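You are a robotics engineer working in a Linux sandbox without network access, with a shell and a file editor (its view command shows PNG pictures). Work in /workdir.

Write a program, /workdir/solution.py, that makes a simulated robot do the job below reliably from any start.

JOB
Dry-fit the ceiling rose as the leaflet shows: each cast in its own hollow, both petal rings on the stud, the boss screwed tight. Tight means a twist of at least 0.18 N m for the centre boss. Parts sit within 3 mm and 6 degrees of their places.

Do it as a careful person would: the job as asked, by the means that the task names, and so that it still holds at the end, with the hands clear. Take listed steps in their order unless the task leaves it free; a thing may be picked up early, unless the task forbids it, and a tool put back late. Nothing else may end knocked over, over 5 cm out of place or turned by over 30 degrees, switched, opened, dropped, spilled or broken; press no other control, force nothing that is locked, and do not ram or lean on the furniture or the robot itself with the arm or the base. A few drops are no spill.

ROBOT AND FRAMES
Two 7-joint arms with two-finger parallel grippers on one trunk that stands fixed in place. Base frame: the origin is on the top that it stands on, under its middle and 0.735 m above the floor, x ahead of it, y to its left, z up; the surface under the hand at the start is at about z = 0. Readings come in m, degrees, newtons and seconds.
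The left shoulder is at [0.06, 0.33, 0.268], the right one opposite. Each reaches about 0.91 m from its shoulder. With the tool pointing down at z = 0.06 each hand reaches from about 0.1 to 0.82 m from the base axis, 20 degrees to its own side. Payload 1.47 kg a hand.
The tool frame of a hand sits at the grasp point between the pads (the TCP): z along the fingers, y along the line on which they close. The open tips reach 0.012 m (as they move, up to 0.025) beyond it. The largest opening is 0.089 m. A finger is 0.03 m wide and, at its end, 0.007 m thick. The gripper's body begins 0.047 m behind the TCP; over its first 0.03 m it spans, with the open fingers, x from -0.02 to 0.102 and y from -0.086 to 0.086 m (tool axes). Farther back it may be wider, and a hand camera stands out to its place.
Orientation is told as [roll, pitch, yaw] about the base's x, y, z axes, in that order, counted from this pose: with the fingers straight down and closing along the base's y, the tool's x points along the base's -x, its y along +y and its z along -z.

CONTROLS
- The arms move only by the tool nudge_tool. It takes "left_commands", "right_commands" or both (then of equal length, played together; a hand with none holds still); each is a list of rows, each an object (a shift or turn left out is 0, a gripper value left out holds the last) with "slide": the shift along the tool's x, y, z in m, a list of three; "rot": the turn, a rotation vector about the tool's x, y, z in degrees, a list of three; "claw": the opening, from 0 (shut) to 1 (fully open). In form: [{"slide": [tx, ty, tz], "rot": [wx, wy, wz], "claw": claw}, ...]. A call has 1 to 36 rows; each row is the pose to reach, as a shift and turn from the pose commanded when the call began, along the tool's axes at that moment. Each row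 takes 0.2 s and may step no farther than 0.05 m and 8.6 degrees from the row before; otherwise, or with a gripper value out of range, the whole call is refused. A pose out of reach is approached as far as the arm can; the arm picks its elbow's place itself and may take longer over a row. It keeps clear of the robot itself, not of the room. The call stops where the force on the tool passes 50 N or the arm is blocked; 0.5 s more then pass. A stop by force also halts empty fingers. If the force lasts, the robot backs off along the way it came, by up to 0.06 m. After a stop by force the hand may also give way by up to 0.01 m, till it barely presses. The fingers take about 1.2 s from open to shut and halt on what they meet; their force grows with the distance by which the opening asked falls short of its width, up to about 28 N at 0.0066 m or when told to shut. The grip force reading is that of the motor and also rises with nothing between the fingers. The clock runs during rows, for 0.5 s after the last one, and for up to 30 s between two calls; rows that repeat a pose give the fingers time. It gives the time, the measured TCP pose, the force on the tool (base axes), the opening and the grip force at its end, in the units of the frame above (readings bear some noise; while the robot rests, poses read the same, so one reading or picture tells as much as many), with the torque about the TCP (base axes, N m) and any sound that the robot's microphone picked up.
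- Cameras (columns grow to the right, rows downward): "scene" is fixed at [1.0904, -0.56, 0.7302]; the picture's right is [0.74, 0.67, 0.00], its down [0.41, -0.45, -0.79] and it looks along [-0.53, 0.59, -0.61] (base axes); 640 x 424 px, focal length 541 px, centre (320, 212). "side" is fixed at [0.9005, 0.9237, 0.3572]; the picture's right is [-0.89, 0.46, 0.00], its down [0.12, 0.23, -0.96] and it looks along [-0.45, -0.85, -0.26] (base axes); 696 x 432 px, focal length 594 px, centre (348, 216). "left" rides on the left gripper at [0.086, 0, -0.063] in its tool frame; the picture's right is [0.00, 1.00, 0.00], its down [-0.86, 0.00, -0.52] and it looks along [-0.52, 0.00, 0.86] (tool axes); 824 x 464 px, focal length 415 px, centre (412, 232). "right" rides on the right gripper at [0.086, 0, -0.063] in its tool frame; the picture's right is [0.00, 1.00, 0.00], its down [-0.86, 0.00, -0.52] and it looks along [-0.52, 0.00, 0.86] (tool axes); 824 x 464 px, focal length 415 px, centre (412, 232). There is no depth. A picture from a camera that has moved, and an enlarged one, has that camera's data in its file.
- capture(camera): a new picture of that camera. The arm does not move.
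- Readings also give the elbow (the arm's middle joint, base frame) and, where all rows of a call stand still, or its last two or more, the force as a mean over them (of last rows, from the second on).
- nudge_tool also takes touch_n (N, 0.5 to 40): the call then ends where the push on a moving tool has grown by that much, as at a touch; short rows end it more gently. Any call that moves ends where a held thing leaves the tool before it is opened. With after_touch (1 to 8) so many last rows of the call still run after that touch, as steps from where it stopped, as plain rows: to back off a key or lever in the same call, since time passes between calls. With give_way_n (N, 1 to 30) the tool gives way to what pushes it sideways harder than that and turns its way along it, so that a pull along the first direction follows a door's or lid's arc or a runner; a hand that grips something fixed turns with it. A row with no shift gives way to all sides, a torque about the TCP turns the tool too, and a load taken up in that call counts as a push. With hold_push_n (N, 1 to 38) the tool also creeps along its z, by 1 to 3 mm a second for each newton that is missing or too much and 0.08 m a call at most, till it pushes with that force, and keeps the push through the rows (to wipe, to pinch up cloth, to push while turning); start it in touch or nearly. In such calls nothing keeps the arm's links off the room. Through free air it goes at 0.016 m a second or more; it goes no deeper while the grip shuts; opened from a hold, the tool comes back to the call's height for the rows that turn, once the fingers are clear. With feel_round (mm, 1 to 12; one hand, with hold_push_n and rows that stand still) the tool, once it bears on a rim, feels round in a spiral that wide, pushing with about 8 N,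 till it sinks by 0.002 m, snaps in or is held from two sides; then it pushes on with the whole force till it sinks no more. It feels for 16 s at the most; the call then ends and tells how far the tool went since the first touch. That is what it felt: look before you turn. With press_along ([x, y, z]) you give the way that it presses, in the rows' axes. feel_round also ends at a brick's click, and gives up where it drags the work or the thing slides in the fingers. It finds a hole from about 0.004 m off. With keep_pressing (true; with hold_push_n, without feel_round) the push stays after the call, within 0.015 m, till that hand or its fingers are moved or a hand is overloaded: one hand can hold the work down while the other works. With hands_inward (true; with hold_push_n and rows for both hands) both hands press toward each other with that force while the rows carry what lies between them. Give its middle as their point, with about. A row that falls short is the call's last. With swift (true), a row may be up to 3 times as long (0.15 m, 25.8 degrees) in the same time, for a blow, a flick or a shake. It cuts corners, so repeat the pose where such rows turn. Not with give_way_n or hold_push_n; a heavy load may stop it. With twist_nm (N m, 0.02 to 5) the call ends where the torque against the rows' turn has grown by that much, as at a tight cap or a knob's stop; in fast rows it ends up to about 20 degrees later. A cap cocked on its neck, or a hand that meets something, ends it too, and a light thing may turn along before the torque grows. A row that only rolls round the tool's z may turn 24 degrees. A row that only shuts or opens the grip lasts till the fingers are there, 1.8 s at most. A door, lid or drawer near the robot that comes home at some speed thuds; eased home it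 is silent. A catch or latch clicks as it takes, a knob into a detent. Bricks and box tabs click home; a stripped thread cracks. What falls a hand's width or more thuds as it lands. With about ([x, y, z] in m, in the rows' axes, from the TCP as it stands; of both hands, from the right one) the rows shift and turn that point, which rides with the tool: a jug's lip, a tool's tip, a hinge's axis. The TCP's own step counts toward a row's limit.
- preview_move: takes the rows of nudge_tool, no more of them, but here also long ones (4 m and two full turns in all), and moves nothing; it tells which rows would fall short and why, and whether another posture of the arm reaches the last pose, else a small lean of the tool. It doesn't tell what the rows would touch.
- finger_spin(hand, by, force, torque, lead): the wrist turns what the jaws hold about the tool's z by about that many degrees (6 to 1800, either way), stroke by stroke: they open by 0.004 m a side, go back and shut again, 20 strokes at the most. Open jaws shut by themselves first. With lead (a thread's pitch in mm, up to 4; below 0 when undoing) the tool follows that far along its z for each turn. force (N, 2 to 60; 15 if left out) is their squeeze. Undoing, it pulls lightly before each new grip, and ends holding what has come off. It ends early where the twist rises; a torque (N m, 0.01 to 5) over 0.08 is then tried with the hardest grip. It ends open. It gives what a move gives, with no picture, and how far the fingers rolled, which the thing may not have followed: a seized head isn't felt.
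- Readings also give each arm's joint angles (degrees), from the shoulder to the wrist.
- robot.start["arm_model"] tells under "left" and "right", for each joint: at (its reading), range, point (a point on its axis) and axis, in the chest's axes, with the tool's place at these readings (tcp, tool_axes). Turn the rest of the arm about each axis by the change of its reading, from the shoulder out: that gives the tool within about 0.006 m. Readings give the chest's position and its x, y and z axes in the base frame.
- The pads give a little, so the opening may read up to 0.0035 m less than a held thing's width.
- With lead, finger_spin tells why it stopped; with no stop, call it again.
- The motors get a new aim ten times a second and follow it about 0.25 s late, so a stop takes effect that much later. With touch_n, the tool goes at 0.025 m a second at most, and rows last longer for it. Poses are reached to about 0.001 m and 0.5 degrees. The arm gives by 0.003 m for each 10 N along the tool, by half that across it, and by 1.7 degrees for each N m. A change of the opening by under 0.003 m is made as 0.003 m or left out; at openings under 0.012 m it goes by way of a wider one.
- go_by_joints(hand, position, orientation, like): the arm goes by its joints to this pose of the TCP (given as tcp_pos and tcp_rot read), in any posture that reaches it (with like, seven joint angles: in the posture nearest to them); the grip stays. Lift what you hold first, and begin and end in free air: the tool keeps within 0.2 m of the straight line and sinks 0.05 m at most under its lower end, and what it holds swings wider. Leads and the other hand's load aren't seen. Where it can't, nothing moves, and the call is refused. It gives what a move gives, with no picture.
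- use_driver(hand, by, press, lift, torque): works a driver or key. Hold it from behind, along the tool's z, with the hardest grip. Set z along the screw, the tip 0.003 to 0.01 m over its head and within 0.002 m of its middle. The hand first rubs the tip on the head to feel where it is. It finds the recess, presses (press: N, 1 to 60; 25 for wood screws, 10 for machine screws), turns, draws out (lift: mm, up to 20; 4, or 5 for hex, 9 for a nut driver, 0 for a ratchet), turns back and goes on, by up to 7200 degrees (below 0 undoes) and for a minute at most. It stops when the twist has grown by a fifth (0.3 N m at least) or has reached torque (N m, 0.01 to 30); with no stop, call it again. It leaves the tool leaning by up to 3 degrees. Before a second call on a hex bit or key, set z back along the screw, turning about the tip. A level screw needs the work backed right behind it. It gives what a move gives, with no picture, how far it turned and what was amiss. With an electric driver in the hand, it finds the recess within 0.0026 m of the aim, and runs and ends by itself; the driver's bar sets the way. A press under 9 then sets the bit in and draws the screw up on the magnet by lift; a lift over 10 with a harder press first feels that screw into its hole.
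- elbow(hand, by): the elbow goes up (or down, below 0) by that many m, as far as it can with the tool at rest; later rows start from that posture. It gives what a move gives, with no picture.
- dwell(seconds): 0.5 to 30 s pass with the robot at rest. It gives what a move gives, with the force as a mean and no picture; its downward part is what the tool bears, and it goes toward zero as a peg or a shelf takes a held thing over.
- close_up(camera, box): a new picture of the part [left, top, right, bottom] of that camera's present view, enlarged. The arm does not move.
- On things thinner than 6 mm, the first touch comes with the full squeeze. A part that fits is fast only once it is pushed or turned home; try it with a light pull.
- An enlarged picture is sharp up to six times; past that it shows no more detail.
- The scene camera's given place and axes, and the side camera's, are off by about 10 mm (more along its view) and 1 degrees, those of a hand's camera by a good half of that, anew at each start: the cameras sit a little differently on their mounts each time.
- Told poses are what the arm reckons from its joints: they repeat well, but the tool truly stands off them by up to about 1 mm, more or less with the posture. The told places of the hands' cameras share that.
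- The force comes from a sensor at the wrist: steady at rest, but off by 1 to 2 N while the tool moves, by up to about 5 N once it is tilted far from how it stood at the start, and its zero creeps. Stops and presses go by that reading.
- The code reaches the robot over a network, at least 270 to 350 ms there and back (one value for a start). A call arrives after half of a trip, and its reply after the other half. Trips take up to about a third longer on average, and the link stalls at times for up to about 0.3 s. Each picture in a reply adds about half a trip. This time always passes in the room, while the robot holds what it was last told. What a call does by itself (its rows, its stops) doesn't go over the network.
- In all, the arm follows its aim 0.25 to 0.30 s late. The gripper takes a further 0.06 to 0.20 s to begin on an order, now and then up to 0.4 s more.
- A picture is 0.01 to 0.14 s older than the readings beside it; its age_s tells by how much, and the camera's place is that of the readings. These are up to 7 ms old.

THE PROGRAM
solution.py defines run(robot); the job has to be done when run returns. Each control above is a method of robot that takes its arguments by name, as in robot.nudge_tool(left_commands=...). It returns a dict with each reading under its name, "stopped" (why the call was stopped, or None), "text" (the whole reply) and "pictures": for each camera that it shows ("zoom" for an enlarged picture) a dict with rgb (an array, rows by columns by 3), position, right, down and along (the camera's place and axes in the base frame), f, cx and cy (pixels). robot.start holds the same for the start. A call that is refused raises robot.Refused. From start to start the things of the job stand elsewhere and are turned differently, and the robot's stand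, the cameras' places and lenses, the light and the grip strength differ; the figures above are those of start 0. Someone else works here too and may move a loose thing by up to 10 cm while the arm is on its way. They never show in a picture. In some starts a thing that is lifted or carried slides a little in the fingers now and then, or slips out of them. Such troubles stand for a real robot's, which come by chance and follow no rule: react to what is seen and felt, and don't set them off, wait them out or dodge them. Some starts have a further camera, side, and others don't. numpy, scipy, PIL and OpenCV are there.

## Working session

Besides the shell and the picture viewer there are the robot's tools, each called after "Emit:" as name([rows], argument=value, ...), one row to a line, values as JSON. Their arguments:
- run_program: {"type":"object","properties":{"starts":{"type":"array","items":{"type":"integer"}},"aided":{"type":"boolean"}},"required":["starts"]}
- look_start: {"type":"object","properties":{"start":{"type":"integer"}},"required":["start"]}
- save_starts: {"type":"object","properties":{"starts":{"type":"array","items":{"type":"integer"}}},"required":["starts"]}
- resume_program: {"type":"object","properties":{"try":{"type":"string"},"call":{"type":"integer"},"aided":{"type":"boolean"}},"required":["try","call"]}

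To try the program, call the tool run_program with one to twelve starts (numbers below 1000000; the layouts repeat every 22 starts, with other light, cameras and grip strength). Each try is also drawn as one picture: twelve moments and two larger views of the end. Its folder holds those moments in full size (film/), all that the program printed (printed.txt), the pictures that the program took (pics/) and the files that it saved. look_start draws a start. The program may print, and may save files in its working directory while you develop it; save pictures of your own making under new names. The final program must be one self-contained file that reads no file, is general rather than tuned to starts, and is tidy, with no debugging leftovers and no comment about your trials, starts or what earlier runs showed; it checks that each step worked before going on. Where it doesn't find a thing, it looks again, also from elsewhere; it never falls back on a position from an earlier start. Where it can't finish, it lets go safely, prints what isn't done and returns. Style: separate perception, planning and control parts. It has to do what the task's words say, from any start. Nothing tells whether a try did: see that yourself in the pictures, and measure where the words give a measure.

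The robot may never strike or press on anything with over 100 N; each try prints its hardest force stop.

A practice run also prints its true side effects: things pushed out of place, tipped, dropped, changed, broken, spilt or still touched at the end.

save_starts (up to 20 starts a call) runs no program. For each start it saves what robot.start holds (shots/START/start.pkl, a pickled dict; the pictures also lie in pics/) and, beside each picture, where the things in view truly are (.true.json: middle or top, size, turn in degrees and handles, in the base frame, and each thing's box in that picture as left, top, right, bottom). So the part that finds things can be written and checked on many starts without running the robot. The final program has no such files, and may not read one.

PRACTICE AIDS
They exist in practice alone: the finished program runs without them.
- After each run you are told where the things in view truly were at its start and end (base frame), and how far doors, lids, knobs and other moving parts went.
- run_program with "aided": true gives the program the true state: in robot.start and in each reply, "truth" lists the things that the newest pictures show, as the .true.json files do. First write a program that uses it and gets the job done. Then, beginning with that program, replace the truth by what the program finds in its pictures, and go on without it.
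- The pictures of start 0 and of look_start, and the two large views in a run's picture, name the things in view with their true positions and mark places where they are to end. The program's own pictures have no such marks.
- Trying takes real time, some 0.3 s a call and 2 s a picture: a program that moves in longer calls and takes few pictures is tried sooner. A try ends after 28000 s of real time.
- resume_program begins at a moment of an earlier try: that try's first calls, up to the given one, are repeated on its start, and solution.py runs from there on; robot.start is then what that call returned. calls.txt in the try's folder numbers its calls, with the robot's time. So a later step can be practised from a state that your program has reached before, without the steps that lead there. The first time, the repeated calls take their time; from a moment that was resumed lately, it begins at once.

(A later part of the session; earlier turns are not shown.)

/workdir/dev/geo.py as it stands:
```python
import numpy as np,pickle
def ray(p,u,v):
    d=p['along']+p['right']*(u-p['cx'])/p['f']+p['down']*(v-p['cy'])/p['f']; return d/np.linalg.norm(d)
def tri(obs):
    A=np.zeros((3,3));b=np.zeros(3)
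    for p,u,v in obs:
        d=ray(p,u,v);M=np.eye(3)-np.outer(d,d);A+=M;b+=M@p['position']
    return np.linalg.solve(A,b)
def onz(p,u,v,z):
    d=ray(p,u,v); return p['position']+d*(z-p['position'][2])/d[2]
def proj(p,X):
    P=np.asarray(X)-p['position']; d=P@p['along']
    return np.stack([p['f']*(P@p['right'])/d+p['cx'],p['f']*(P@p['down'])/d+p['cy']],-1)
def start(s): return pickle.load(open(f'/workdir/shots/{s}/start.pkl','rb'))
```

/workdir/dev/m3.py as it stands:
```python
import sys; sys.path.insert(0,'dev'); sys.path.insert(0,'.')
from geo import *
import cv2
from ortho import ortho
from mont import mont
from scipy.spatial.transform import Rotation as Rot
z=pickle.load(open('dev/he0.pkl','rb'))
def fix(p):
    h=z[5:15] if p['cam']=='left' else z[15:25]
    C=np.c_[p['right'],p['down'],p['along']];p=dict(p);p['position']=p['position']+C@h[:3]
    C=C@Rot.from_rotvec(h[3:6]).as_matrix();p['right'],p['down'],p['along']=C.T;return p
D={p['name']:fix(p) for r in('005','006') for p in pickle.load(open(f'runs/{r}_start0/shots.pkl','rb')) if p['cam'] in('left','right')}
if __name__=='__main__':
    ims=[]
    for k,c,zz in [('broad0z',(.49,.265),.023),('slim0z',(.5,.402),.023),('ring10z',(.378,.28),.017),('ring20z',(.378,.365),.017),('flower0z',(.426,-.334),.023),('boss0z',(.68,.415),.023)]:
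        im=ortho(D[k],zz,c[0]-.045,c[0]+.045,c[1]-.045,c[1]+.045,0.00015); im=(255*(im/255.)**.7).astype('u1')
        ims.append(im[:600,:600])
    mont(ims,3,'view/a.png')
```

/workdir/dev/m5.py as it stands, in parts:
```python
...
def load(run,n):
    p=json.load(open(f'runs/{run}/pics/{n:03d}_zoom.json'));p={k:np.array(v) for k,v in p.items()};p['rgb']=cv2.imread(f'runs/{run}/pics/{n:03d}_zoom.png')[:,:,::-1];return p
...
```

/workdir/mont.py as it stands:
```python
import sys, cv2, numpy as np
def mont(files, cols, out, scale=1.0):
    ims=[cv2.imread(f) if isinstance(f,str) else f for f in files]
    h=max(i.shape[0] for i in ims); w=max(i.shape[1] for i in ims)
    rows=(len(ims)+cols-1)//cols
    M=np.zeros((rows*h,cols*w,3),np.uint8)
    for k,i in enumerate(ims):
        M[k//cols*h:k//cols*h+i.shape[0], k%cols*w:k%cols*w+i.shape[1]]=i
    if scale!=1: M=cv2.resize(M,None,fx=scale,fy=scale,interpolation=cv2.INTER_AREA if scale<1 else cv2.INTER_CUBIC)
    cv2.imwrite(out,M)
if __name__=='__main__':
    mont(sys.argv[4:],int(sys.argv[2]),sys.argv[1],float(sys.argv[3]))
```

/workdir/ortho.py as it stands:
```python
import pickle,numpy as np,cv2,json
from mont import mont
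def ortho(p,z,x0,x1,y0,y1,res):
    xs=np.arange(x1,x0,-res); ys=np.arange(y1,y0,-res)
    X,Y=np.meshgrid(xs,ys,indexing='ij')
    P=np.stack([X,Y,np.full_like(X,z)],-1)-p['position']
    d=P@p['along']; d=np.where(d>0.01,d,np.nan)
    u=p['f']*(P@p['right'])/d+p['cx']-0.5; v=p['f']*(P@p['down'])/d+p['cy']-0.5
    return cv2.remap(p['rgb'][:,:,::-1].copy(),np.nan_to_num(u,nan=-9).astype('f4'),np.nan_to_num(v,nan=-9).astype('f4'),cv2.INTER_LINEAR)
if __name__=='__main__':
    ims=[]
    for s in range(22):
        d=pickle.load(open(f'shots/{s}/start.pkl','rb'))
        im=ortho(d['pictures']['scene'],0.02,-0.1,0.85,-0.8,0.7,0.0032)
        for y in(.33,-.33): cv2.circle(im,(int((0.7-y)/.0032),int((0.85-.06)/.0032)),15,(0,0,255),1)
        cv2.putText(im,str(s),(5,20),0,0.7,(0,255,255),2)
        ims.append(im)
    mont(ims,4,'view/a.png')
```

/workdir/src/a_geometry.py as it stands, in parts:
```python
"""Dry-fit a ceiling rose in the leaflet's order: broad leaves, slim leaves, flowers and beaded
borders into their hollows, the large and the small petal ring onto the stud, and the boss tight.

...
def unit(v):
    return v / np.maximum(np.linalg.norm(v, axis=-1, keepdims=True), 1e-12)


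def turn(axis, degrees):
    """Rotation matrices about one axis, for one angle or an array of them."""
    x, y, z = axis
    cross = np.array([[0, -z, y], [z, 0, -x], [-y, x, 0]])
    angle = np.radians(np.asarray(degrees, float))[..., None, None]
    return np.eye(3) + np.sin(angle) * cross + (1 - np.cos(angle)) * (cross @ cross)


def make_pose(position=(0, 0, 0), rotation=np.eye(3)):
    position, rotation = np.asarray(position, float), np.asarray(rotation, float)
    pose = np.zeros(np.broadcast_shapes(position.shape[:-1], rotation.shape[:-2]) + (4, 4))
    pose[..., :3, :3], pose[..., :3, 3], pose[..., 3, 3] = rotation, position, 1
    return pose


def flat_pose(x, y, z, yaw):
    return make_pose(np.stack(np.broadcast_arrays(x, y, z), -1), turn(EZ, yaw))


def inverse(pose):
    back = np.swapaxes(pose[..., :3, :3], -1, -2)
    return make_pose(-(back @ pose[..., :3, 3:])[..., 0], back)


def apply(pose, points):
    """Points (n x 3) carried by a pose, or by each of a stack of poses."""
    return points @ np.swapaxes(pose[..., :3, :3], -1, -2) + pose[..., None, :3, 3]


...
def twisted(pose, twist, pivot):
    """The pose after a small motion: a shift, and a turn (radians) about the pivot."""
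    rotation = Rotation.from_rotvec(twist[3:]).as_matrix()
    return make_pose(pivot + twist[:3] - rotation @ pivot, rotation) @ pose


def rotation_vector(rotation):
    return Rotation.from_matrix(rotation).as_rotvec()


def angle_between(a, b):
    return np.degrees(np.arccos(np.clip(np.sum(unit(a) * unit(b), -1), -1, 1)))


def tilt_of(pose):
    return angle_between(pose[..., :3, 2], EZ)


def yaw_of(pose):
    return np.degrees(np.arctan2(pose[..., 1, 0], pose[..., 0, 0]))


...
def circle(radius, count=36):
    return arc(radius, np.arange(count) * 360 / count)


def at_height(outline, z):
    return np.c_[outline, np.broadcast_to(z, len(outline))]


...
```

View /workdir/view/a.png

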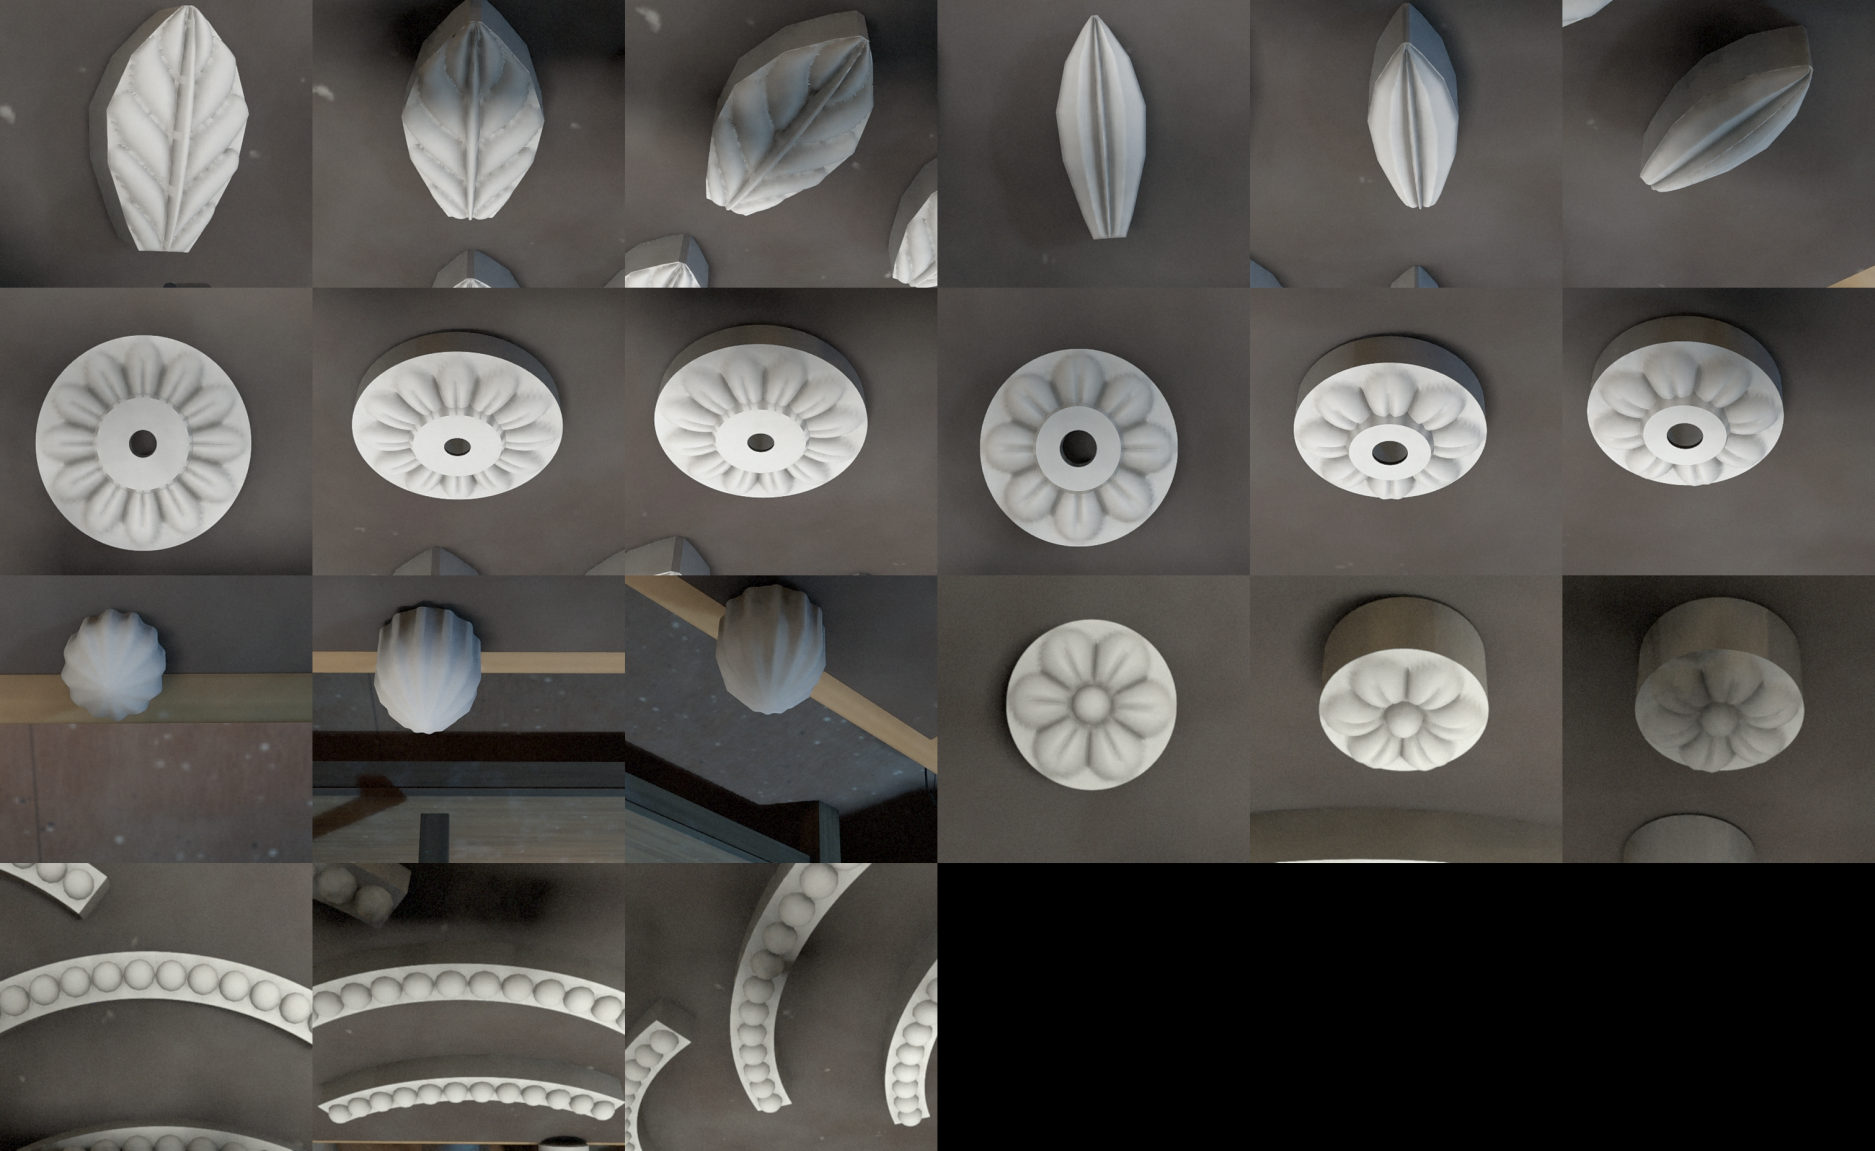

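View /workdir/view/b.png

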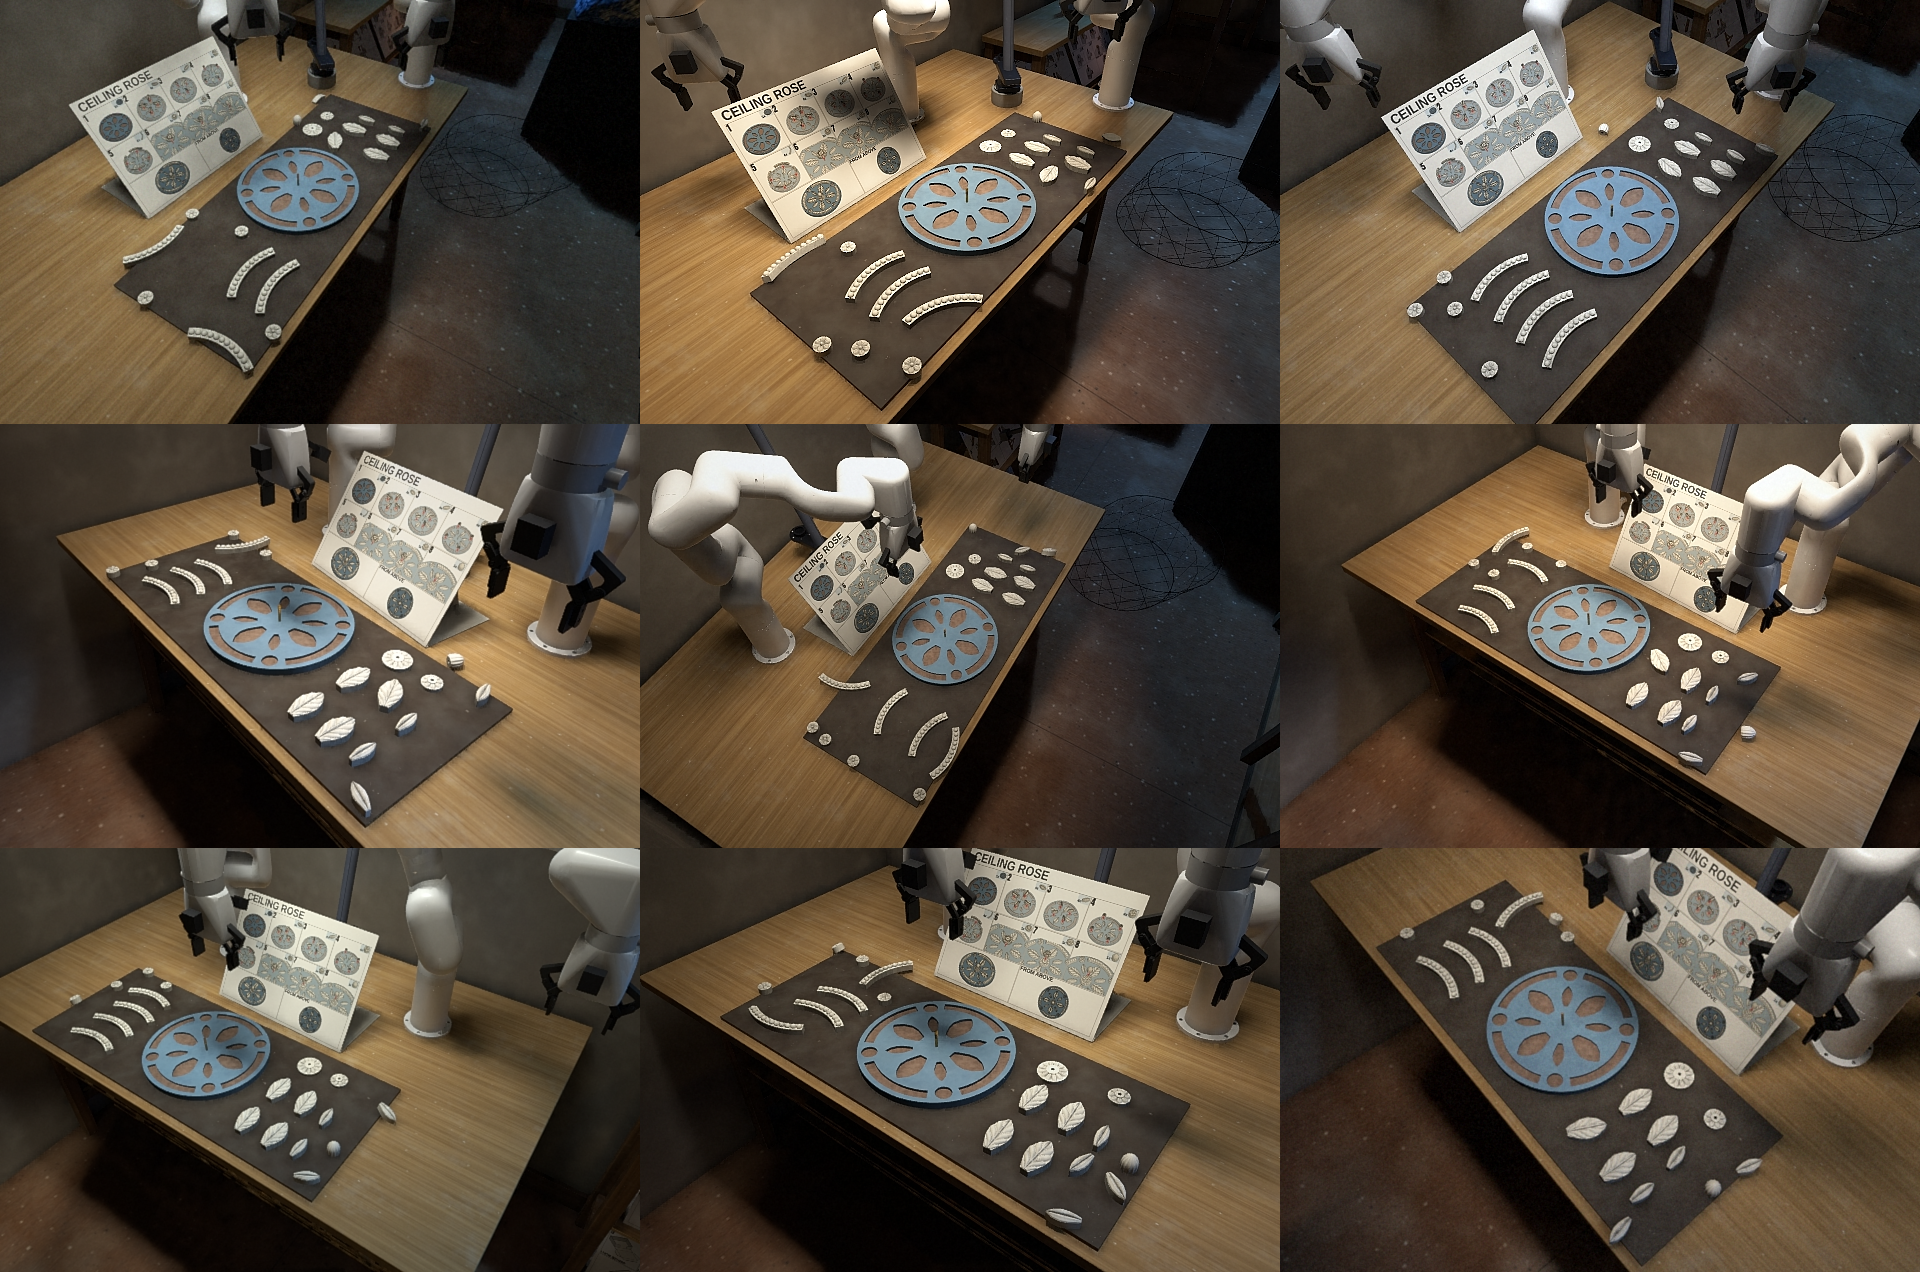

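```bash
cd /workdir && cat > src/b_shapes.py <<'EOF'


# ======================================================================================
# The things' shapes (drawn in millimetres)
# ======================================================================================

MAT_TOP = 9.5 * MM
PLATE_TOP = 26.5 * MM
PLATE_RADIUS = 155 * MM
HOLLOW_DEPTH = 5.5 * MM
STUD_HEIGHT = 39 * MM
MAT_SIZE = np.array([0.36, 0.90])
LEAFLET_SIZE = np.array([0.30, 0.40])
LEAFLET_LEAN = 25


def along_segments(starts, ends, spacing):
    """Points spread over segments, the segments' directions there, and their numbers."""
    counts = np.maximum(1, np.round(np.linalg.norm(ends - starts, axis=1) / spacing)).astype(int)
    which = np.repeat(np.arange(len(starts)), counts)
    share = np.concatenate([(np.arange(count) + 0.5) / count for count in counts])
    steps = (ends - starts)[which]
    return starts[which] + share[:, None] * steps, unit(steps), which


@dataclass
class Edges:
    """Edge points of a thing in its own frame. Contrast is positive where the side to the
    left of the tangent is the brighter one, and near 0 where that can't be foretold."""
    points: np.ndarray
    tangents: np.ndarray
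    contrast: np.ndarray
    trust: np.ndarray


class Sheet:
    """A flat thing, told from what is round it by a tint (weights of red, green and blue)."""

    def __init__(self, outlines, tint, spacing):
        corners = [at_height(outline, 0) for outline in outlines]
        ahead = [np.roll(outline, -1, 0) for outline in corners]
        self.points, self.tangents, _ = along_segments(np.vstack(corners), np.vstack(ahead), spacing)
        self.inward = np.cross(EZ, self.tangents)
        self.tint = np.array(tint, np.float32)
        self.middle = np.zeros(3)

    def edges(self, pose, eye):
        ones = np.ones(len(self.points))
        return Edges(self.points, self.tangents, ones, ones)


class Solid:
    """A white part, made of lofts: stacks of (outline, height). Its body is known exactly,
    its relief roughly. It stands on z = 0 and points along x."""

    CELL = 0.4 * MM
    STEPS = np.array([1, 1.8, 2.8, 4, 5.5, 7, 9, 12, 15, 19, 24, 30, 38]) * MM
    tint = None

    def __init__(self, name, body, relief=(), hole=0, grip_lines=(), wall=14, petals=0):
        self.name, self.wall, self.petals = name, wall * MM, petals
        self.grip_lines = [(np.array([x, y, 0]) * MM, way, width * MM) for x, y, way, width in grip_lines]
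        self.is_round = not grip_lines
        lofts = [np.array([at_height(*level) for level in loft]) * MM for loft in (body, *relief)]
        self.corners = np.vstack([loft.reshape(-1, 3) for loft in lofts])
        self.low, self.high = self.corners.min(0), self.corners.max(0)
        self.middle = (self.low + self.high) / 2
        self.radius = np.linalg.norm(self.corners - self.middle, axis=1).max()
        self._draw_heights(lofts, hole)
        table = [self._loft_edges(loft, 0.3 if k else 1.0) for k, loft in enumerate(lofts)]
        if hole:
            bore = np.array([at_height(circle(hole * MM, 16)[::-1], z) for z in (0, self.high[2])])
            table.append(self._loft_edges(bore, 1.0))
        table = np.vstack(table)
        self.points, self.tangents, self.left, self.right = np.split(table[:, :12], 4, axis=1)
        self.trust = table[:, 12]
        self.crease = (angle_between(self.left, self.right) > 60) & (self.trust == 1)
        self.skin, self.skin_normals = self._spread_over_skin()

    @staticmethod
    def _loft_edges(rings, trust):
        """Rows of point, tangent, the normals of the faces left and right of it, and trust."""
        ahead = np.roll(rings, -1, 1)
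        walls = unit(np.cross(ahead[1:] - rings[:-1], rings[1:] - ahead[:-1]))
        cap = np.broadcast_to(EZ, walls[:1].shape)
        starts, ends, left, right = (np.concatenate(pieces).reshape(-1, 3) for pieces in (
            (rings, rings[:-1]), (ahead, rings[1:]),
            (walls, cap, np.roll(walls, 1, 1)), (-cap, walls, walls)))
        points, tangents, which = along_segments(starts, ends, 2 * MM)
        return np.c_[points, tangents, left[which], right[which], np.full(len(points), trust)]

    def _cells(self, xy):
        return (xy - self.low[:2]) / self.CELL + 3

    def _draw_heights(self, lofts, hole):
        self.heights = np.zeros((self._cells(self.high[:2])[::-1] + 4).astype(int), np.float32)
        slices = [a + (b - a) * share for loft in lofts for a, b in zip(loft, loft[1:])
                  for share in np.linspace(0, 1, 7)]
        slices.sort(key=lambda ring: ring[0, 2])
        for ring in slices + [at_height(circle(hole * MM), 0)] * bool(hole):
            outline = np.round(self._cells(ring[:, :2]) * 16).astype(np.int32)
            cv2.fillPoly(self.heights, [outline], float(ring[0, 2]), shift=4)
        self.core = cv2.erode(self.heights, np.ones((5, 5))) - 0.4 * MM

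    def _spread_over_skin(self):
        """Points all over the surface, with normals as long as the areas that they stand for."""
        stride = int(np.sqrt(np.count_nonzero(self.heights) / 70))
        inside = (self.heights > 0).astype(np.float32)
        smooth = cv2.blur(self.heights, (stride, stride)) / (cv2.blur(inside, (stride, stride)) + 1e-6)
        slope_y, slope_x = np.gradient(smooth, self.CELL)
        rows, columns = (stride * k + stride // 2 for k in np.nonzero(inside[stride // 2::stride, stride // 2::stride]))
        xy = (np.c_[columns, rows] - 3) * self.CELL + self.low[:2]
        area = (stride * self.CELL) ** 2
        tops = np.c_[-slope_x[rows, columns], -slope_y[rows, columns], np.ones(len(xy))] * area
        foot = np.flatnonzero((self.points[:, 2] == 0) & (self.trust == 1))
        length = np.linalg.norm(np.diff(self.points[foot], axis=0), axis=1).clip(0, 4 * MM).mean()
        foot = foot[::2]
        sides = self.left[foot] * length * self.wall
        points = [at_height(xy, self.heights[rows, columns]), at_height(xy, 0),
                  self.points[foot] + 0.25 * self.wall * EZ, self.points[foot] + 0.75 * self.wall * EZ]
        return np.vstack(points), np.vstack([tops, np.tile(-EZ * area, (len(xy), 1)), sides, sides])

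    def _meets_itself(self, points, directions):
        probes = points[:, None] + directions[:, None] * self.STEPS[:, None]
        cells = np.round(self._cells(probes[..., :2])).astype(int)
        rows, columns = self.core.shape
        roof = self.core[cells[..., 1].clip(0, rows - 1), cells[..., 0].clip(0, columns - 1)]
        return ((probes[..., 2] > 0.4 * MM) & (probes[..., 2] < roof)).any(1)

    def edges(self, pose, eye):
        """The outline and the creases that show from the eye, lit from above."""
        to_eye = unit(pose[:3, :3].T @ (eye - pose[:3, 3]) - self.points)
        left, right = (np.sum(face * to_eye, 1) > 0 for face in (self.left, self.right))
        k = np.flatnonzero((left != right) | (left & right & self.crease))
        hidden = self._meets_itself(self.points[k], to_eye[k])
        hidden |= (left != right)[k] & self._meets_itself(self.points[k], -to_eye[k])
        k = k[~hidden]
        light = [faces[k] * np.clip(1.4 * normals[k] @ pose[2, :3], 0, 1)
                 for faces, normals in ((left, self.left), (right, self.right))]
        return Edges(self.points[k], self.tangents[k], light[0] - light[1], self.trust[k])

    def lowest(self, rotation):
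        """How far the part reaches below its origin in these attitudes."""
        return (rotation[..., 2, :] @ self.corners.T).min(-1)


def leaf_outline(xs, half_widths):
    side = np.c_[xs, half_widths]
    return np.vstack([side * [1, -1], side[::-1]])


def band_outline(inner, outer, half_angle):
    angles = np.linspace(-half_angle, half_angle, 17)
    return np.vstack([arc(outer, angles), arc(inner, angles[::-1])])


def turned_shape(profile, count=36, centre=(0, 0)):
    return [(circle(radius, count) + centre, z) for radius, z in profile]


def leaf(name, outline, pillow, grip_x):
    length, width = np.ptp(outline, axis=0)
    relief = [(outline * scale, z) for *scale, z in pillow]
    return Solid(name, [(outline, 0), (outline, 14)], [relief],
                 grip_lines=[(grip_x, 0, 90, width), (0, 0, 0, length)])


def petal_ring(name, radius, hub, petals):
    relief = turned_shape([(radius - 1.5, 8), (radius - 4, 10.5), (0.68 * radius, 12), (hub, 12)])
    return Solid(name, turned_shape([(radius, 0), (radius, 8)], 48),
                 [relief, turned_shape([(hub, 11), (hub, 13)], 24)], hole=3.6, wall=8, petals=petals)


def beaded_border():
    outline = band_outline(126, 144, 32) - (135, 0)
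    bead = [(5.8, 14), (5.1, 17), (3.3, 19), (1, 20)]
    beads = [turned_shape(bead, 10, centre - (135, 0)) for centre in arc(135, (np.arange(12) - 5.5) * 64 / 12)]
    lines = [(*(arc(134.55, angle) - (135, 0)), angle, 18.9) for angle in (0, -8, 8, -16, 16, -25, 25)]
    return Solid("beaded border", [(outline, 0), (outline, 14)], beads, grip_lines=lines)


BROAD_LEAF = leaf("broad leaf", leaf_outline([-37, -29.8, -10.4, 5.8, 22.4, 37], [7.5, 11.4, 19.3, 21, 15.1, 2.2]),
                  [(1, 1, 14), (0.92, 0.78, 17), (0.55, 0.4, 20)], 2)
SLIM_LEAF = leaf("slim leaf", leaf_outline([-26, -20.5, -7.4, 4.2, 16, 26], [3.8, 5.9, 9.66, 10.5, 7.5, 1.1]),
                 [(1, 1, 14), (0.86, 0.8, 17.5), (0.45, 0.5, 20.3)], 1)
FLOWER = Solid("flower", turned_shape([(15, 0), (15, 14)]),
               [turned_shape([(14, 14), (12.5, 16.3), (9, 18), (2, 19)], 24)], petals=6)
BORDER = beaded_border()
LARGE_RING = petal_ring("large petal ring", 29, 12.2, 12)
SMALL_RING = petal_ring("small petal ring", 20, 8.4, 8)
BOSS = Solid("boss", turned_shape([(12.8, 0), (13.7, 6), (13.7, 15), (12.3, 20), (10.3, 24), (7, 28.5),
                                   (3.5, 31), (0.5, 32)], 24), wall=17)

QUARTERS = np.arange(4) * 90
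SEATS = {  # in the plate's frame, in the order of the leaflet's steps
    BROAD_LEAF: flat_pose(*arc(76 * MM, QUARTERS).T, -HOLLOW_DEPTH, QUARTERS),
    SLIM_LEAF: flat_pose(*arc(73 * MM, QUARTERS + 45).T, -HOLLOW_DEPTH, QUARTERS + 45),
    FLOWER: flat_pose(*arc(131 * MM, QUARTERS + 45).T, -HOLLOW_DEPTH, QUARTERS + 45),
    BORDER: flat_pose(*arc(135 * MM, QUARTERS).T, -HOLLOW_DEPTH, QUARTERS),
    LARGE_RING: flat_pose(0, 0, 0, 0)[None],
    SMALL_RING: flat_pose(0, 0, 13 * MM, 0)[None],
    BOSS: flat_pose(0, 0, 26 * MM, 0)[None],
}


def plate_sheet():
    hollows = [
        (leaf_outline([38.2, 48.8, 65, 82, 99, 113.6], [7.9, 13.5, 20, 21.8, 15.7, 2.6]), 0),
        (leaf_outline([46.2, 56.8, 65.7, 77.2, 89.3, 99.5], [4.5, 8, 10.5, 11.3, 8.2, 1.5]), 45),
        (circle(15.8, 24) + (131, 0), 45),
        (band_outline(125.2, 144.8, 32.32), 0)]
    outlines = [outline[::-1] @ turn(EZ, angle + quarter)[:2, :2].T * MM
                for outline, angle in hollows for quarter in QUARTERS]
    return Sheet([circle(PLATE_RADIUS, 120), *outlines], (-0.3, 0, 1), 6 * MM)


def rectangle(size):
    return np.array([[-1, -1], [1, -1], [1, 1], [-1, 1]]) * size / 2


PLATE = plate_sheet()
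MAT = Sheet([rectangle(MAT_SIZE)[::-1]], (1, 0, -0.7), 12 * MM)
LEAFLET = Sheet([rectangle(LEAFLET_SIZE)], (-0.3, 0, 1), 8 * MM)
EOF
cat > src/c_vision.py <<'EOF'


# ======================================================================================
# Perception: pictures, and fitting a shape to them
# ======================================================================================

def fingertip(opening):
    """How far the fingertips reach beyond the TCP; they swing on links as they close."""
    open_angle = np.radians(40.15)
    angle = np.arcsin(np.sin(open_angle) - (FULL_OPENING - opening) / 0.11)
    return 0.0124 + 0.055 * (np.cos(angle) - np.cos(open_angle))


def finger_boxes(opening):
    """The fingers and their links as boxes (low and high corner) in the tool frame."""
    tip, half = fingertip(opening), opening / 2
    one = np.array([[(-0.015, half, tip - 0.010), (0.015, half + 0.007, tip)],
                    [(-0.015, half, tip - 0.042), (0.015, half + 0.013, tip - 0.010)],
                    [(-0.020, half, -0.070), (0.020, half + 0.034, tip - 0.040)]])
    other = one * (1, -1, 1)
    other[:, :, 1] = other[:, ::-1, 1]
    return np.vstack([one, other])


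FULL_OPENING = 0.0887


class View:
    """One picture, with the camera's pose and, for a hand's camera, the fingers in the way."""

    def __init__(self, picture, mount_error=np.eye(4), tool=None, opening=FULL_OPENING):
        axes = Rotation.from_matrix(np.c_[picture["right"], picture["down"], picture["along"]])
        self.told = make_pose(picture["position"], axes.as_matrix())
        self.pose = self.told @ mount_error
        self.f, self.centre = picture["f"], np.array([picture["cx"], picture["cy"]]) - 0.5
        self.levels = [cv2.GaussianBlur(np.asarray(picture["rgb"], np.float32), (0, 0), 0.7)]
        self.size = np.array(self.levels[0].shape[1::-1])
        self.tool, self.opening = tool, opening

    @property
    def eye(self):
        return self.pose[:3, 3]

    def project(self, points):
        """Pixels and depths of points."""
        local = (points - self.eye) @ self.pose[:3, :3]
        depth = np.maximum(local[..., 2], 1e-3)
        return local[..., :2] / depth[..., None] * self.f + self.centre, depth

    def rays(self, pixels):
        flat = (np.asarray(pixels, float) - self.centre) / self.f
        return flat @ self.pose[:3, :2].T + self.pose[:3, 2]

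    def on_level(self, pixels, z):
        rays = self.rays(pixels)
        return self.eye + rays * ((z - self.eye[2]) / np.minimum(rays[..., 2], -1e-3))[..., None]

    def colours(self, pixels, level=0):
        """Colours at an (n x m x 2) array of pixels, from a picture halved so many times."""
        while len(self.levels) <= level:
            self.levels.append(cv2.pyrDown(self.levels[-1]))
        where = (pixels / 2 ** level).clip(-9, 9999).astype(np.float32)
        return cv2.remap(self.levels[level], where, None, cv2.INTER_LINEAR, borderMode=cv2.BORDER_REPLICATE)

    def frames(self, pixels, margin=2):
        return np.all((pixels > margin) & (pixels < self.size - 1 - margin), -1)

    def shows(self, points):
        """Which points lie in the picture and not behind the hand's own fingers."""
        seen = self.frames(self.project(points)[0])
        if self.tool is not None:
            seen &= ~behind_fingers(apply(inverse(self.tool), self.eye[None])[0],
                                    apply(inverse(self.tool), points), self.opening)
        return seen

    def cover(self, parts):
        """A mask of the pixels that these parts take up, with a rim to spare."""
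        mask = np.zeros(self.size[::-1], np.uint8)
        for part in parts:
            pixels, depth = self.project(apply(part.pose, part.shape.skin))
            for pixel, radius in zip(pixels[depth > 0.03], 4.5 * MM * self.f / depth[depth > 0.03]):
                cv2.circle(mask, np.round(pixel).astype(int), int(radius), 1, -1)
        return mask


def behind_fingers(eye, points, opening):
    """Whether the sight lines from an eye to points (tool frame) pass through a finger."""
    boxes = finger_boxes(opening + 2 * MM) + np.array([[-1, 0, -1], [1, 0, 1]]) * 2 * MM
    crossing = (boxes - eye) / (points - eye + 1e-9)[..., None, None, :]
    enters, leaves = crossing.min(-2).max(-1), crossing.max(-2).min(-1)
    return np.any((enters < leaves) & (enters < 1), -1)


def tinted(colours, tint):
    """One channel: by the tint's weights, or without one the whiteness."""
    return colours.min(-1) if tint is None else colours @ tint


@dataclass
class Sightings:
    """Where a picture shows a shape's edges, across their expected places."""
    points: np.ndarray
    across: np.ndarray
    offset: np.ndarray
    pixel: np.ndarray
    strength: np.ndarray
    weight: np.ndarray
    sure: np.ndarray


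def sight_edges(view, shape, pose, reach, mask=None):
    """Look for each edge point of the shape within a reach of where the pose puts it."""
    edges = shape.edges(pose, view.eye)
    points = apply(pose, edges.points)
    pixels, depth = view.project(points)
    k = np.flatnonzero(view.shows(points))
    if mask is not None:
        k = k[mask[tuple(np.round(pixels[k]).astype(int).T[::-1])] == 0]
    if len(k) < 5:
        return None
    points, pixels, depth, contrast = points[k], pixels[k], depth[k], edges.contrast[k]
    run = view.project(points + 1e-4 * edges.tangents[k] @ pose[:3, :3].T)[0] - pixels
    length = np.linalg.norm(run, axis=1) * depth / view.f / 1e-4
    left = unit(run[:, ::-1] * (1, -1))

    span = np.maximum(reach * view.f / depth, 1.5)
    level = int(np.clip(np.ceil(np.log2(np.median(span) / 6)), 0, 4))
    stride = 2 ** level / 2
    count = int(np.ceil(np.median(span) / stride)) + 3
    steps = np.arange(-count, count + 1) * stride
    colours = view.colours(pixels[:, None] + steps[:, None] * left[:, None], level)
    values = tinted(colours, shape.tint)
    sure = np.abs(contrast) > 0.3
    rise = np.where(sure[:, None], (values[:, 4:] - values[:, :-4]) * np.sign(contrast)[:, None],
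                    np.linalg.norm(colours[:, 4:] - colours[:, :-4], axis=-1))
    rise /= np.maximum(values[:, 4:], values[:, :-4]).clip(0) + 15
    steps = steps[2:-2]
    peaks = (rise[:, 1:-1] >= rise[:, :-2]) & (rise[:, 1:-1] > rise[:, 2:])
    merit = peaks * rise[:, 1:-1].clip(0) * np.exp(-0.5 * (steps[1:-1] / span[:, None]) ** 2)
    best, rows = merit.argmax(1) + 1, np.arange(len(k))
    before, peak, after = (rise[rows, best + shift] for shift in (-1, 0, 1))
    offset = steps[best] + stride * (0.5 * (before - after) / np.minimum(before - 2 * peak + after, -1e-6)).clip(-1, 1)
    strength = np.where(merit.max(1) > 0, (peak / 0.22).clip(0, 1), 0)

    flat = (pixels - view.centre) / view.f
    across = np.c_[left, -np.sum(left * flat, 1)] @ view.pose[:3, :3].T
    weight = edges.trust[k] * length * np.where(sure, 1, 0.3)
    return Sightings(points, across, offset * depth / view.f, depth / view.f, strength, weight, sure)


@dataclass
class Fit:
    pose: np.ndarray
    score: float = 0.0
    count: float = 0.0
    information: np.ndarray = None


def twist_between(start, end, pivot):
    """The shift of the pivot and the turn (radians) that lead from one pose to the other."""
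    motion = end @ inverse(start)
    return np.r_[apply(motion, pivot[None])[0] - pivot, rotation_vector(motion[:3, :3])]


def fit_shape(shape, pose, views, reach, slack, axes=np.eye(3), in_front=()):
    """Move a shape till its edges lie on the pictures' edges. They are sought within the reach
    at first, then ever closer. Slack tells by how many millimetres and degrees the given pose
    may be off along and about the axes. The score is the share of the edges that were found."""
    start = pose
    sigma = np.r_[np.array(slack[:3]) * MM, np.radians(slack[3:])]
    stiffness = np.kron(np.eye(2), axes.T) / sigma[:, None]
    prior = stiffness.T @ stiffness
    masks = [view.cover(in_front) if in_front else None for view in views]
    finest = (0.7 if len(views) == 1 else 1.2) * MM
    reaches = [*np.geomspace(reach, finest, 2 + int(2 * np.log2(reach / finest))), finest]
    for reach in reaches:
        found = [sight_edges(view, shape, pose, reach, mask) for view, mask in zip(views, masks)]
        found = [vars(sightings).values() for sightings in found if sightings is not None]
        if not found:
            return Fit(pose)
        seen = Sightings(*map(np.concatenate, zip(*found)))
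        pivot = apply(pose, shape.middle[None])[0]
        slope = np.c_[seen.across, np.cross(seen.points - pivot, seen.across)]
        noise = np.hypot(0.5 * seen.pixel, 0.35 * reach)
        drift = twist_between(start, pose, pivot)
        miss = seen.offset
        for width in (3, 1.5, 1, 1):
            weight = seen.weight * seen.strength ** 2 / (noise ** 2 + (miss / width) ** 2) / 2
            weight /= 1 + (miss / noise / width / 2) ** 2
            information = slope.T @ (slope * weight[:, None])
            twist = np.linalg.solve(information + prior, slope.T @ (weight * seen.offset) - prior @ drift)
            miss = seen.offset - slope @ twist
        pose = twisted(pose, twist, pivot)
    met = seen.strength * np.exp(-0.5 * (miss / np.hypot(0.7 * seen.pixel, 0.5 * finest)) ** 2)
    share = seen.weight * np.where(seen.sure, 1, 0.3)
    return Fit(pose, share @ met / (share.sum() + 1), seen.weight @ met, information)


def best_sheet_pose(sheet, view, poses, gap):
    """Of many poses, the one that puts the sheet's tint inside its outline and none outside."""
    some = slice(None, None, max(1, len(sheet.points) // 150))
    level = int(np.clip(np.log2(gap * view.f / np.linalg.norm(poses[0, :3, 3] - view.eye)), 0, 4))
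    merits = []
    for batch in np.array_split(poses, 1 + len(poses) // 4000):
        pixels = [view.project(apply(batch, sheet.points[some] + side * sheet.inward[some]))[0]
                  for side in (gap, -gap)]
        inner, outer = (tinted(view.colours(p, max(level - 1, 0)), sheet.tint).clip(0) for p in pixels)
        step = ((inner - outer) / (np.maximum(inner, outer) + 30)).clip(-0.4, 0.4)
        merits.append(np.mean(step * view.frames(pixels[0]) * view.frames(pixels[1]), 1))
    return poses[np.concatenate(merits).argmax()]


def pose_grid(centre, shifts, yaws):
    """Poses shifted level from a centre pose and turned about the vertical through it."""
    x, y, yaw = (values.ravel() for values in np.meshgrid(shifts, shifts, yaws))
    return make_pose(centre[:3, 3] + np.c_[x, y, 0 * x], turn(EZ, yaw) @ centre[:3, :3])


def search_sheet(sheet, view, poses, gap):
    pose = best_sheet_pose(sheet, view, poses, gap)
    for size in (gap, gap / 2):
        near = pose_grid(pose, np.linspace(-1.5, 1.5, 7) * size, np.linspace(-1, 1, 9) * size / (2 * MM))
        pose = best_sheet_pose(sheet, view, near, size / 2)
    return pose
EOF
cat > dev/lib.py <<'EOF'
import sys, glob, pickle, time, json
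sys.path.insert(0,'/workdir'); sys.path.insert(0,'/workdir/dev')
for _f in sorted(glob.glob('/workdir/src/[a-z]_*.py')): exec(compile(open(_f).read(),_f,'exec'))
from mont import mont
np.set_printoptions(precision=4,suppress=True,linewidth=170)
def start(s): return pickle.load(open(f'/workdir/shots/{s}/start.pkl','rb'))
def canvas(v,g=0.7): return np.ascontiguousarray((255*(v.levels[0][...,::-1].clip(0,255)/255.)**g).astype('u1'))
def draw(im,v,shape,pose,col=None,k=1,off=(0,0),r=1):
    e=shape.edges(pose,v.eye); P=apply(pose,e.points); uv=v.project(P)[0]; ok=v.shows(P)
    for u,c,t in zip(uv[ok],e.contrast[ok],e.trust[ok]):
        cc=col or ((0,255,0) if abs(c)>.3 and t==1 else (0,255,255) if abs(c)>.3 else (255,0,255))
        cv2.circle(im,tuple(np.round(((u-off+.5)*k-.5)*16).astype(int)),int(r*16),cc,-1,cv2.LINE_AA,4)
    return im
def crop(v,shape,pose,size=300,half=None,dr=True):
    c,d=v.project(apply(pose,shape.middle[None])); c=c[0]; h=(half or shape.radius*1.25)*v.f/d[0]
    k=size/2/h; off=c-h
    M=np.array([[k,0,(-off[0]+.5)*k-.5],[0,k,(-off[1]+.5)*k-.5]])
    im=cv2.warpAffine(canvas(v),M,(size,size),flags=cv2.INTER_CUBIC)
    return draw(im,v,shape,pose,k=k,off=off,r=0.8) if dr else im
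def label(im,t,y=14): cv2.putText(im,t,(3,y),0,0.45,(0,255,255),1,cv2.LINE_AA); return im
EOF
cat > dev/t1.py <<'EOF'
exec(open('/workdir/dev/lib.py').read())
from m3 import D
ims=[]
for nm,sh,p in [('broad',BROAD_LEAF,(.49,.265,178)),('slim',SLIM_LEAF,(.5,.402,-176)),('ring1',LARGE_RING,(.378,.28,0)),('ring2',SMALL_RING,(.378,.365,0)),('flower',FLOWER,(.426,-.334,0)),('boss',BOSS,(.68,.415,0)),('border',BORDER,(.547-.0096,-.235,179))]:
    V=[View(D[nm+str(i)+'z']) for i in range(3)]
    pose=flat_pose(p[0],p[1],MAT_TOP,p[2]); t=time.time()
    f=fit_shape(sh,pose,V[:1],8*MM,(10,10,1,1,1,5))
    f=fit_shape(sh,f.pose,V,4*MM,(10,10,10,10,10,5))
    print(nm,len(sh.points),len(sh.skin),f.pose[:3,3],'%.1f %.1f'%(tilt_of(f.pose),yaw_of(f.pose)),'%.2f %.0f'%(f.score,f.count),'%.2fs'%(time.time()-t))
    for v in V:
        g=fit_shape(sh,f.pose,[v],2*MM,(10,10,10,10,10,5))
        print('    ',(g.pose[:3,3]-f.pose[:3,3])*1000,'%.1f %.1f'%(tilt_of(g.pose),yaw_of(g.pose)),'%.2f %.0f'%(g.score,g.count))
        ims.append(crop(v,sh,g.pose,330))
mont(ims,6,'view/a.png')
EOF
python3 dev/t1.py
```

```text
broad 582 240 [0.4906 0.2643 0.0097] 0.9 177.7 0.89 300 0.04s
     [-0.2275 -0.5067  0.4206] 0.4 178.0 0.95 116
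     [-0.2939 -0.0934  0.2798] 0.3 177.9 0.91 96
     [-0.1994  0.0626  0.7052] 0.3 178.1 0.92 101
slim 428 224 [0.5008 0.4016 0.0101] 1.6 -176.1 0.90 197 0.03s
     [-0.3739  0.1273 -0.8574] 0.5 -176.0 0.98 79
     [-0.5008 -0.1599  0.3687] 1.0 -176.2 0.95 63
     [-2.588  -3.2122  4.4294] 1.8 -174.1 0.77 57
ring1 1208 262 [0.3852 0.2744 0.0103] 0.2 0.8 0.96 316 0.04s
     [-0.0108 -0.0674 -0.1356] 0.1 1.2 0.99 114
     [ 0.1648  0.0931 -0.4117] 0.2 0.8 0.94 102
     [ 0.3884  0.1039 -0.2261] 0.2 1.0 0.95 102
ring2 884 216 [0.3856 0.3595 0.0098] 0.6 0.1 0.92 173 0.03s
     [-0.1064  0.2213  0.4592] 0.1 0.1 0.98 67
     [-0.0493 -0.1721  0.2407] 0.3 0.2 0.89 55
     [-0.2561 -0.1493 -0.035 ] 0.2 0.2 0.92 56
flower 636 180 [ 0.4264 -0.3343  0.0105] 0.2 0.4 0.90 119 0.02s
     [ 0.248  -0.0661 -0.1974] 1.4 0.4 0.83 36
     [ 0.7416 -0.0529 -0.6526] 0.6 0.3 0.88 40
     [ 0.0321 -0.7117 -0.7735] 0.3 0.6 0.82 38
boss 744 194 [0.6762 0.417  0.0096] 8.3 1.7 0.84 74 0.02s
     [-1.6423  0.2953  1.354 ] 5.6 2.9 0.59 19
     [-0.6491 -0.6048  1.8947] 11.7 1.6 0.82 27
     [-1.008  -0.2111  1.7349] 11.7 1.4 0.86 27
border 1762 316 [ 0.5377 -0.2352  0.0088] 0.4 178.8 0.89 419 0.05s
     [-1.4103 -0.3067  1.272 ] 6.8 179.1 0.95 161
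     [ 0.9461 -0.2787 -0.8743] 1.4 179.3 0.91 155
     [-0.5519  1.0933  1.6217] 0.5 178.8 0.92 108
```

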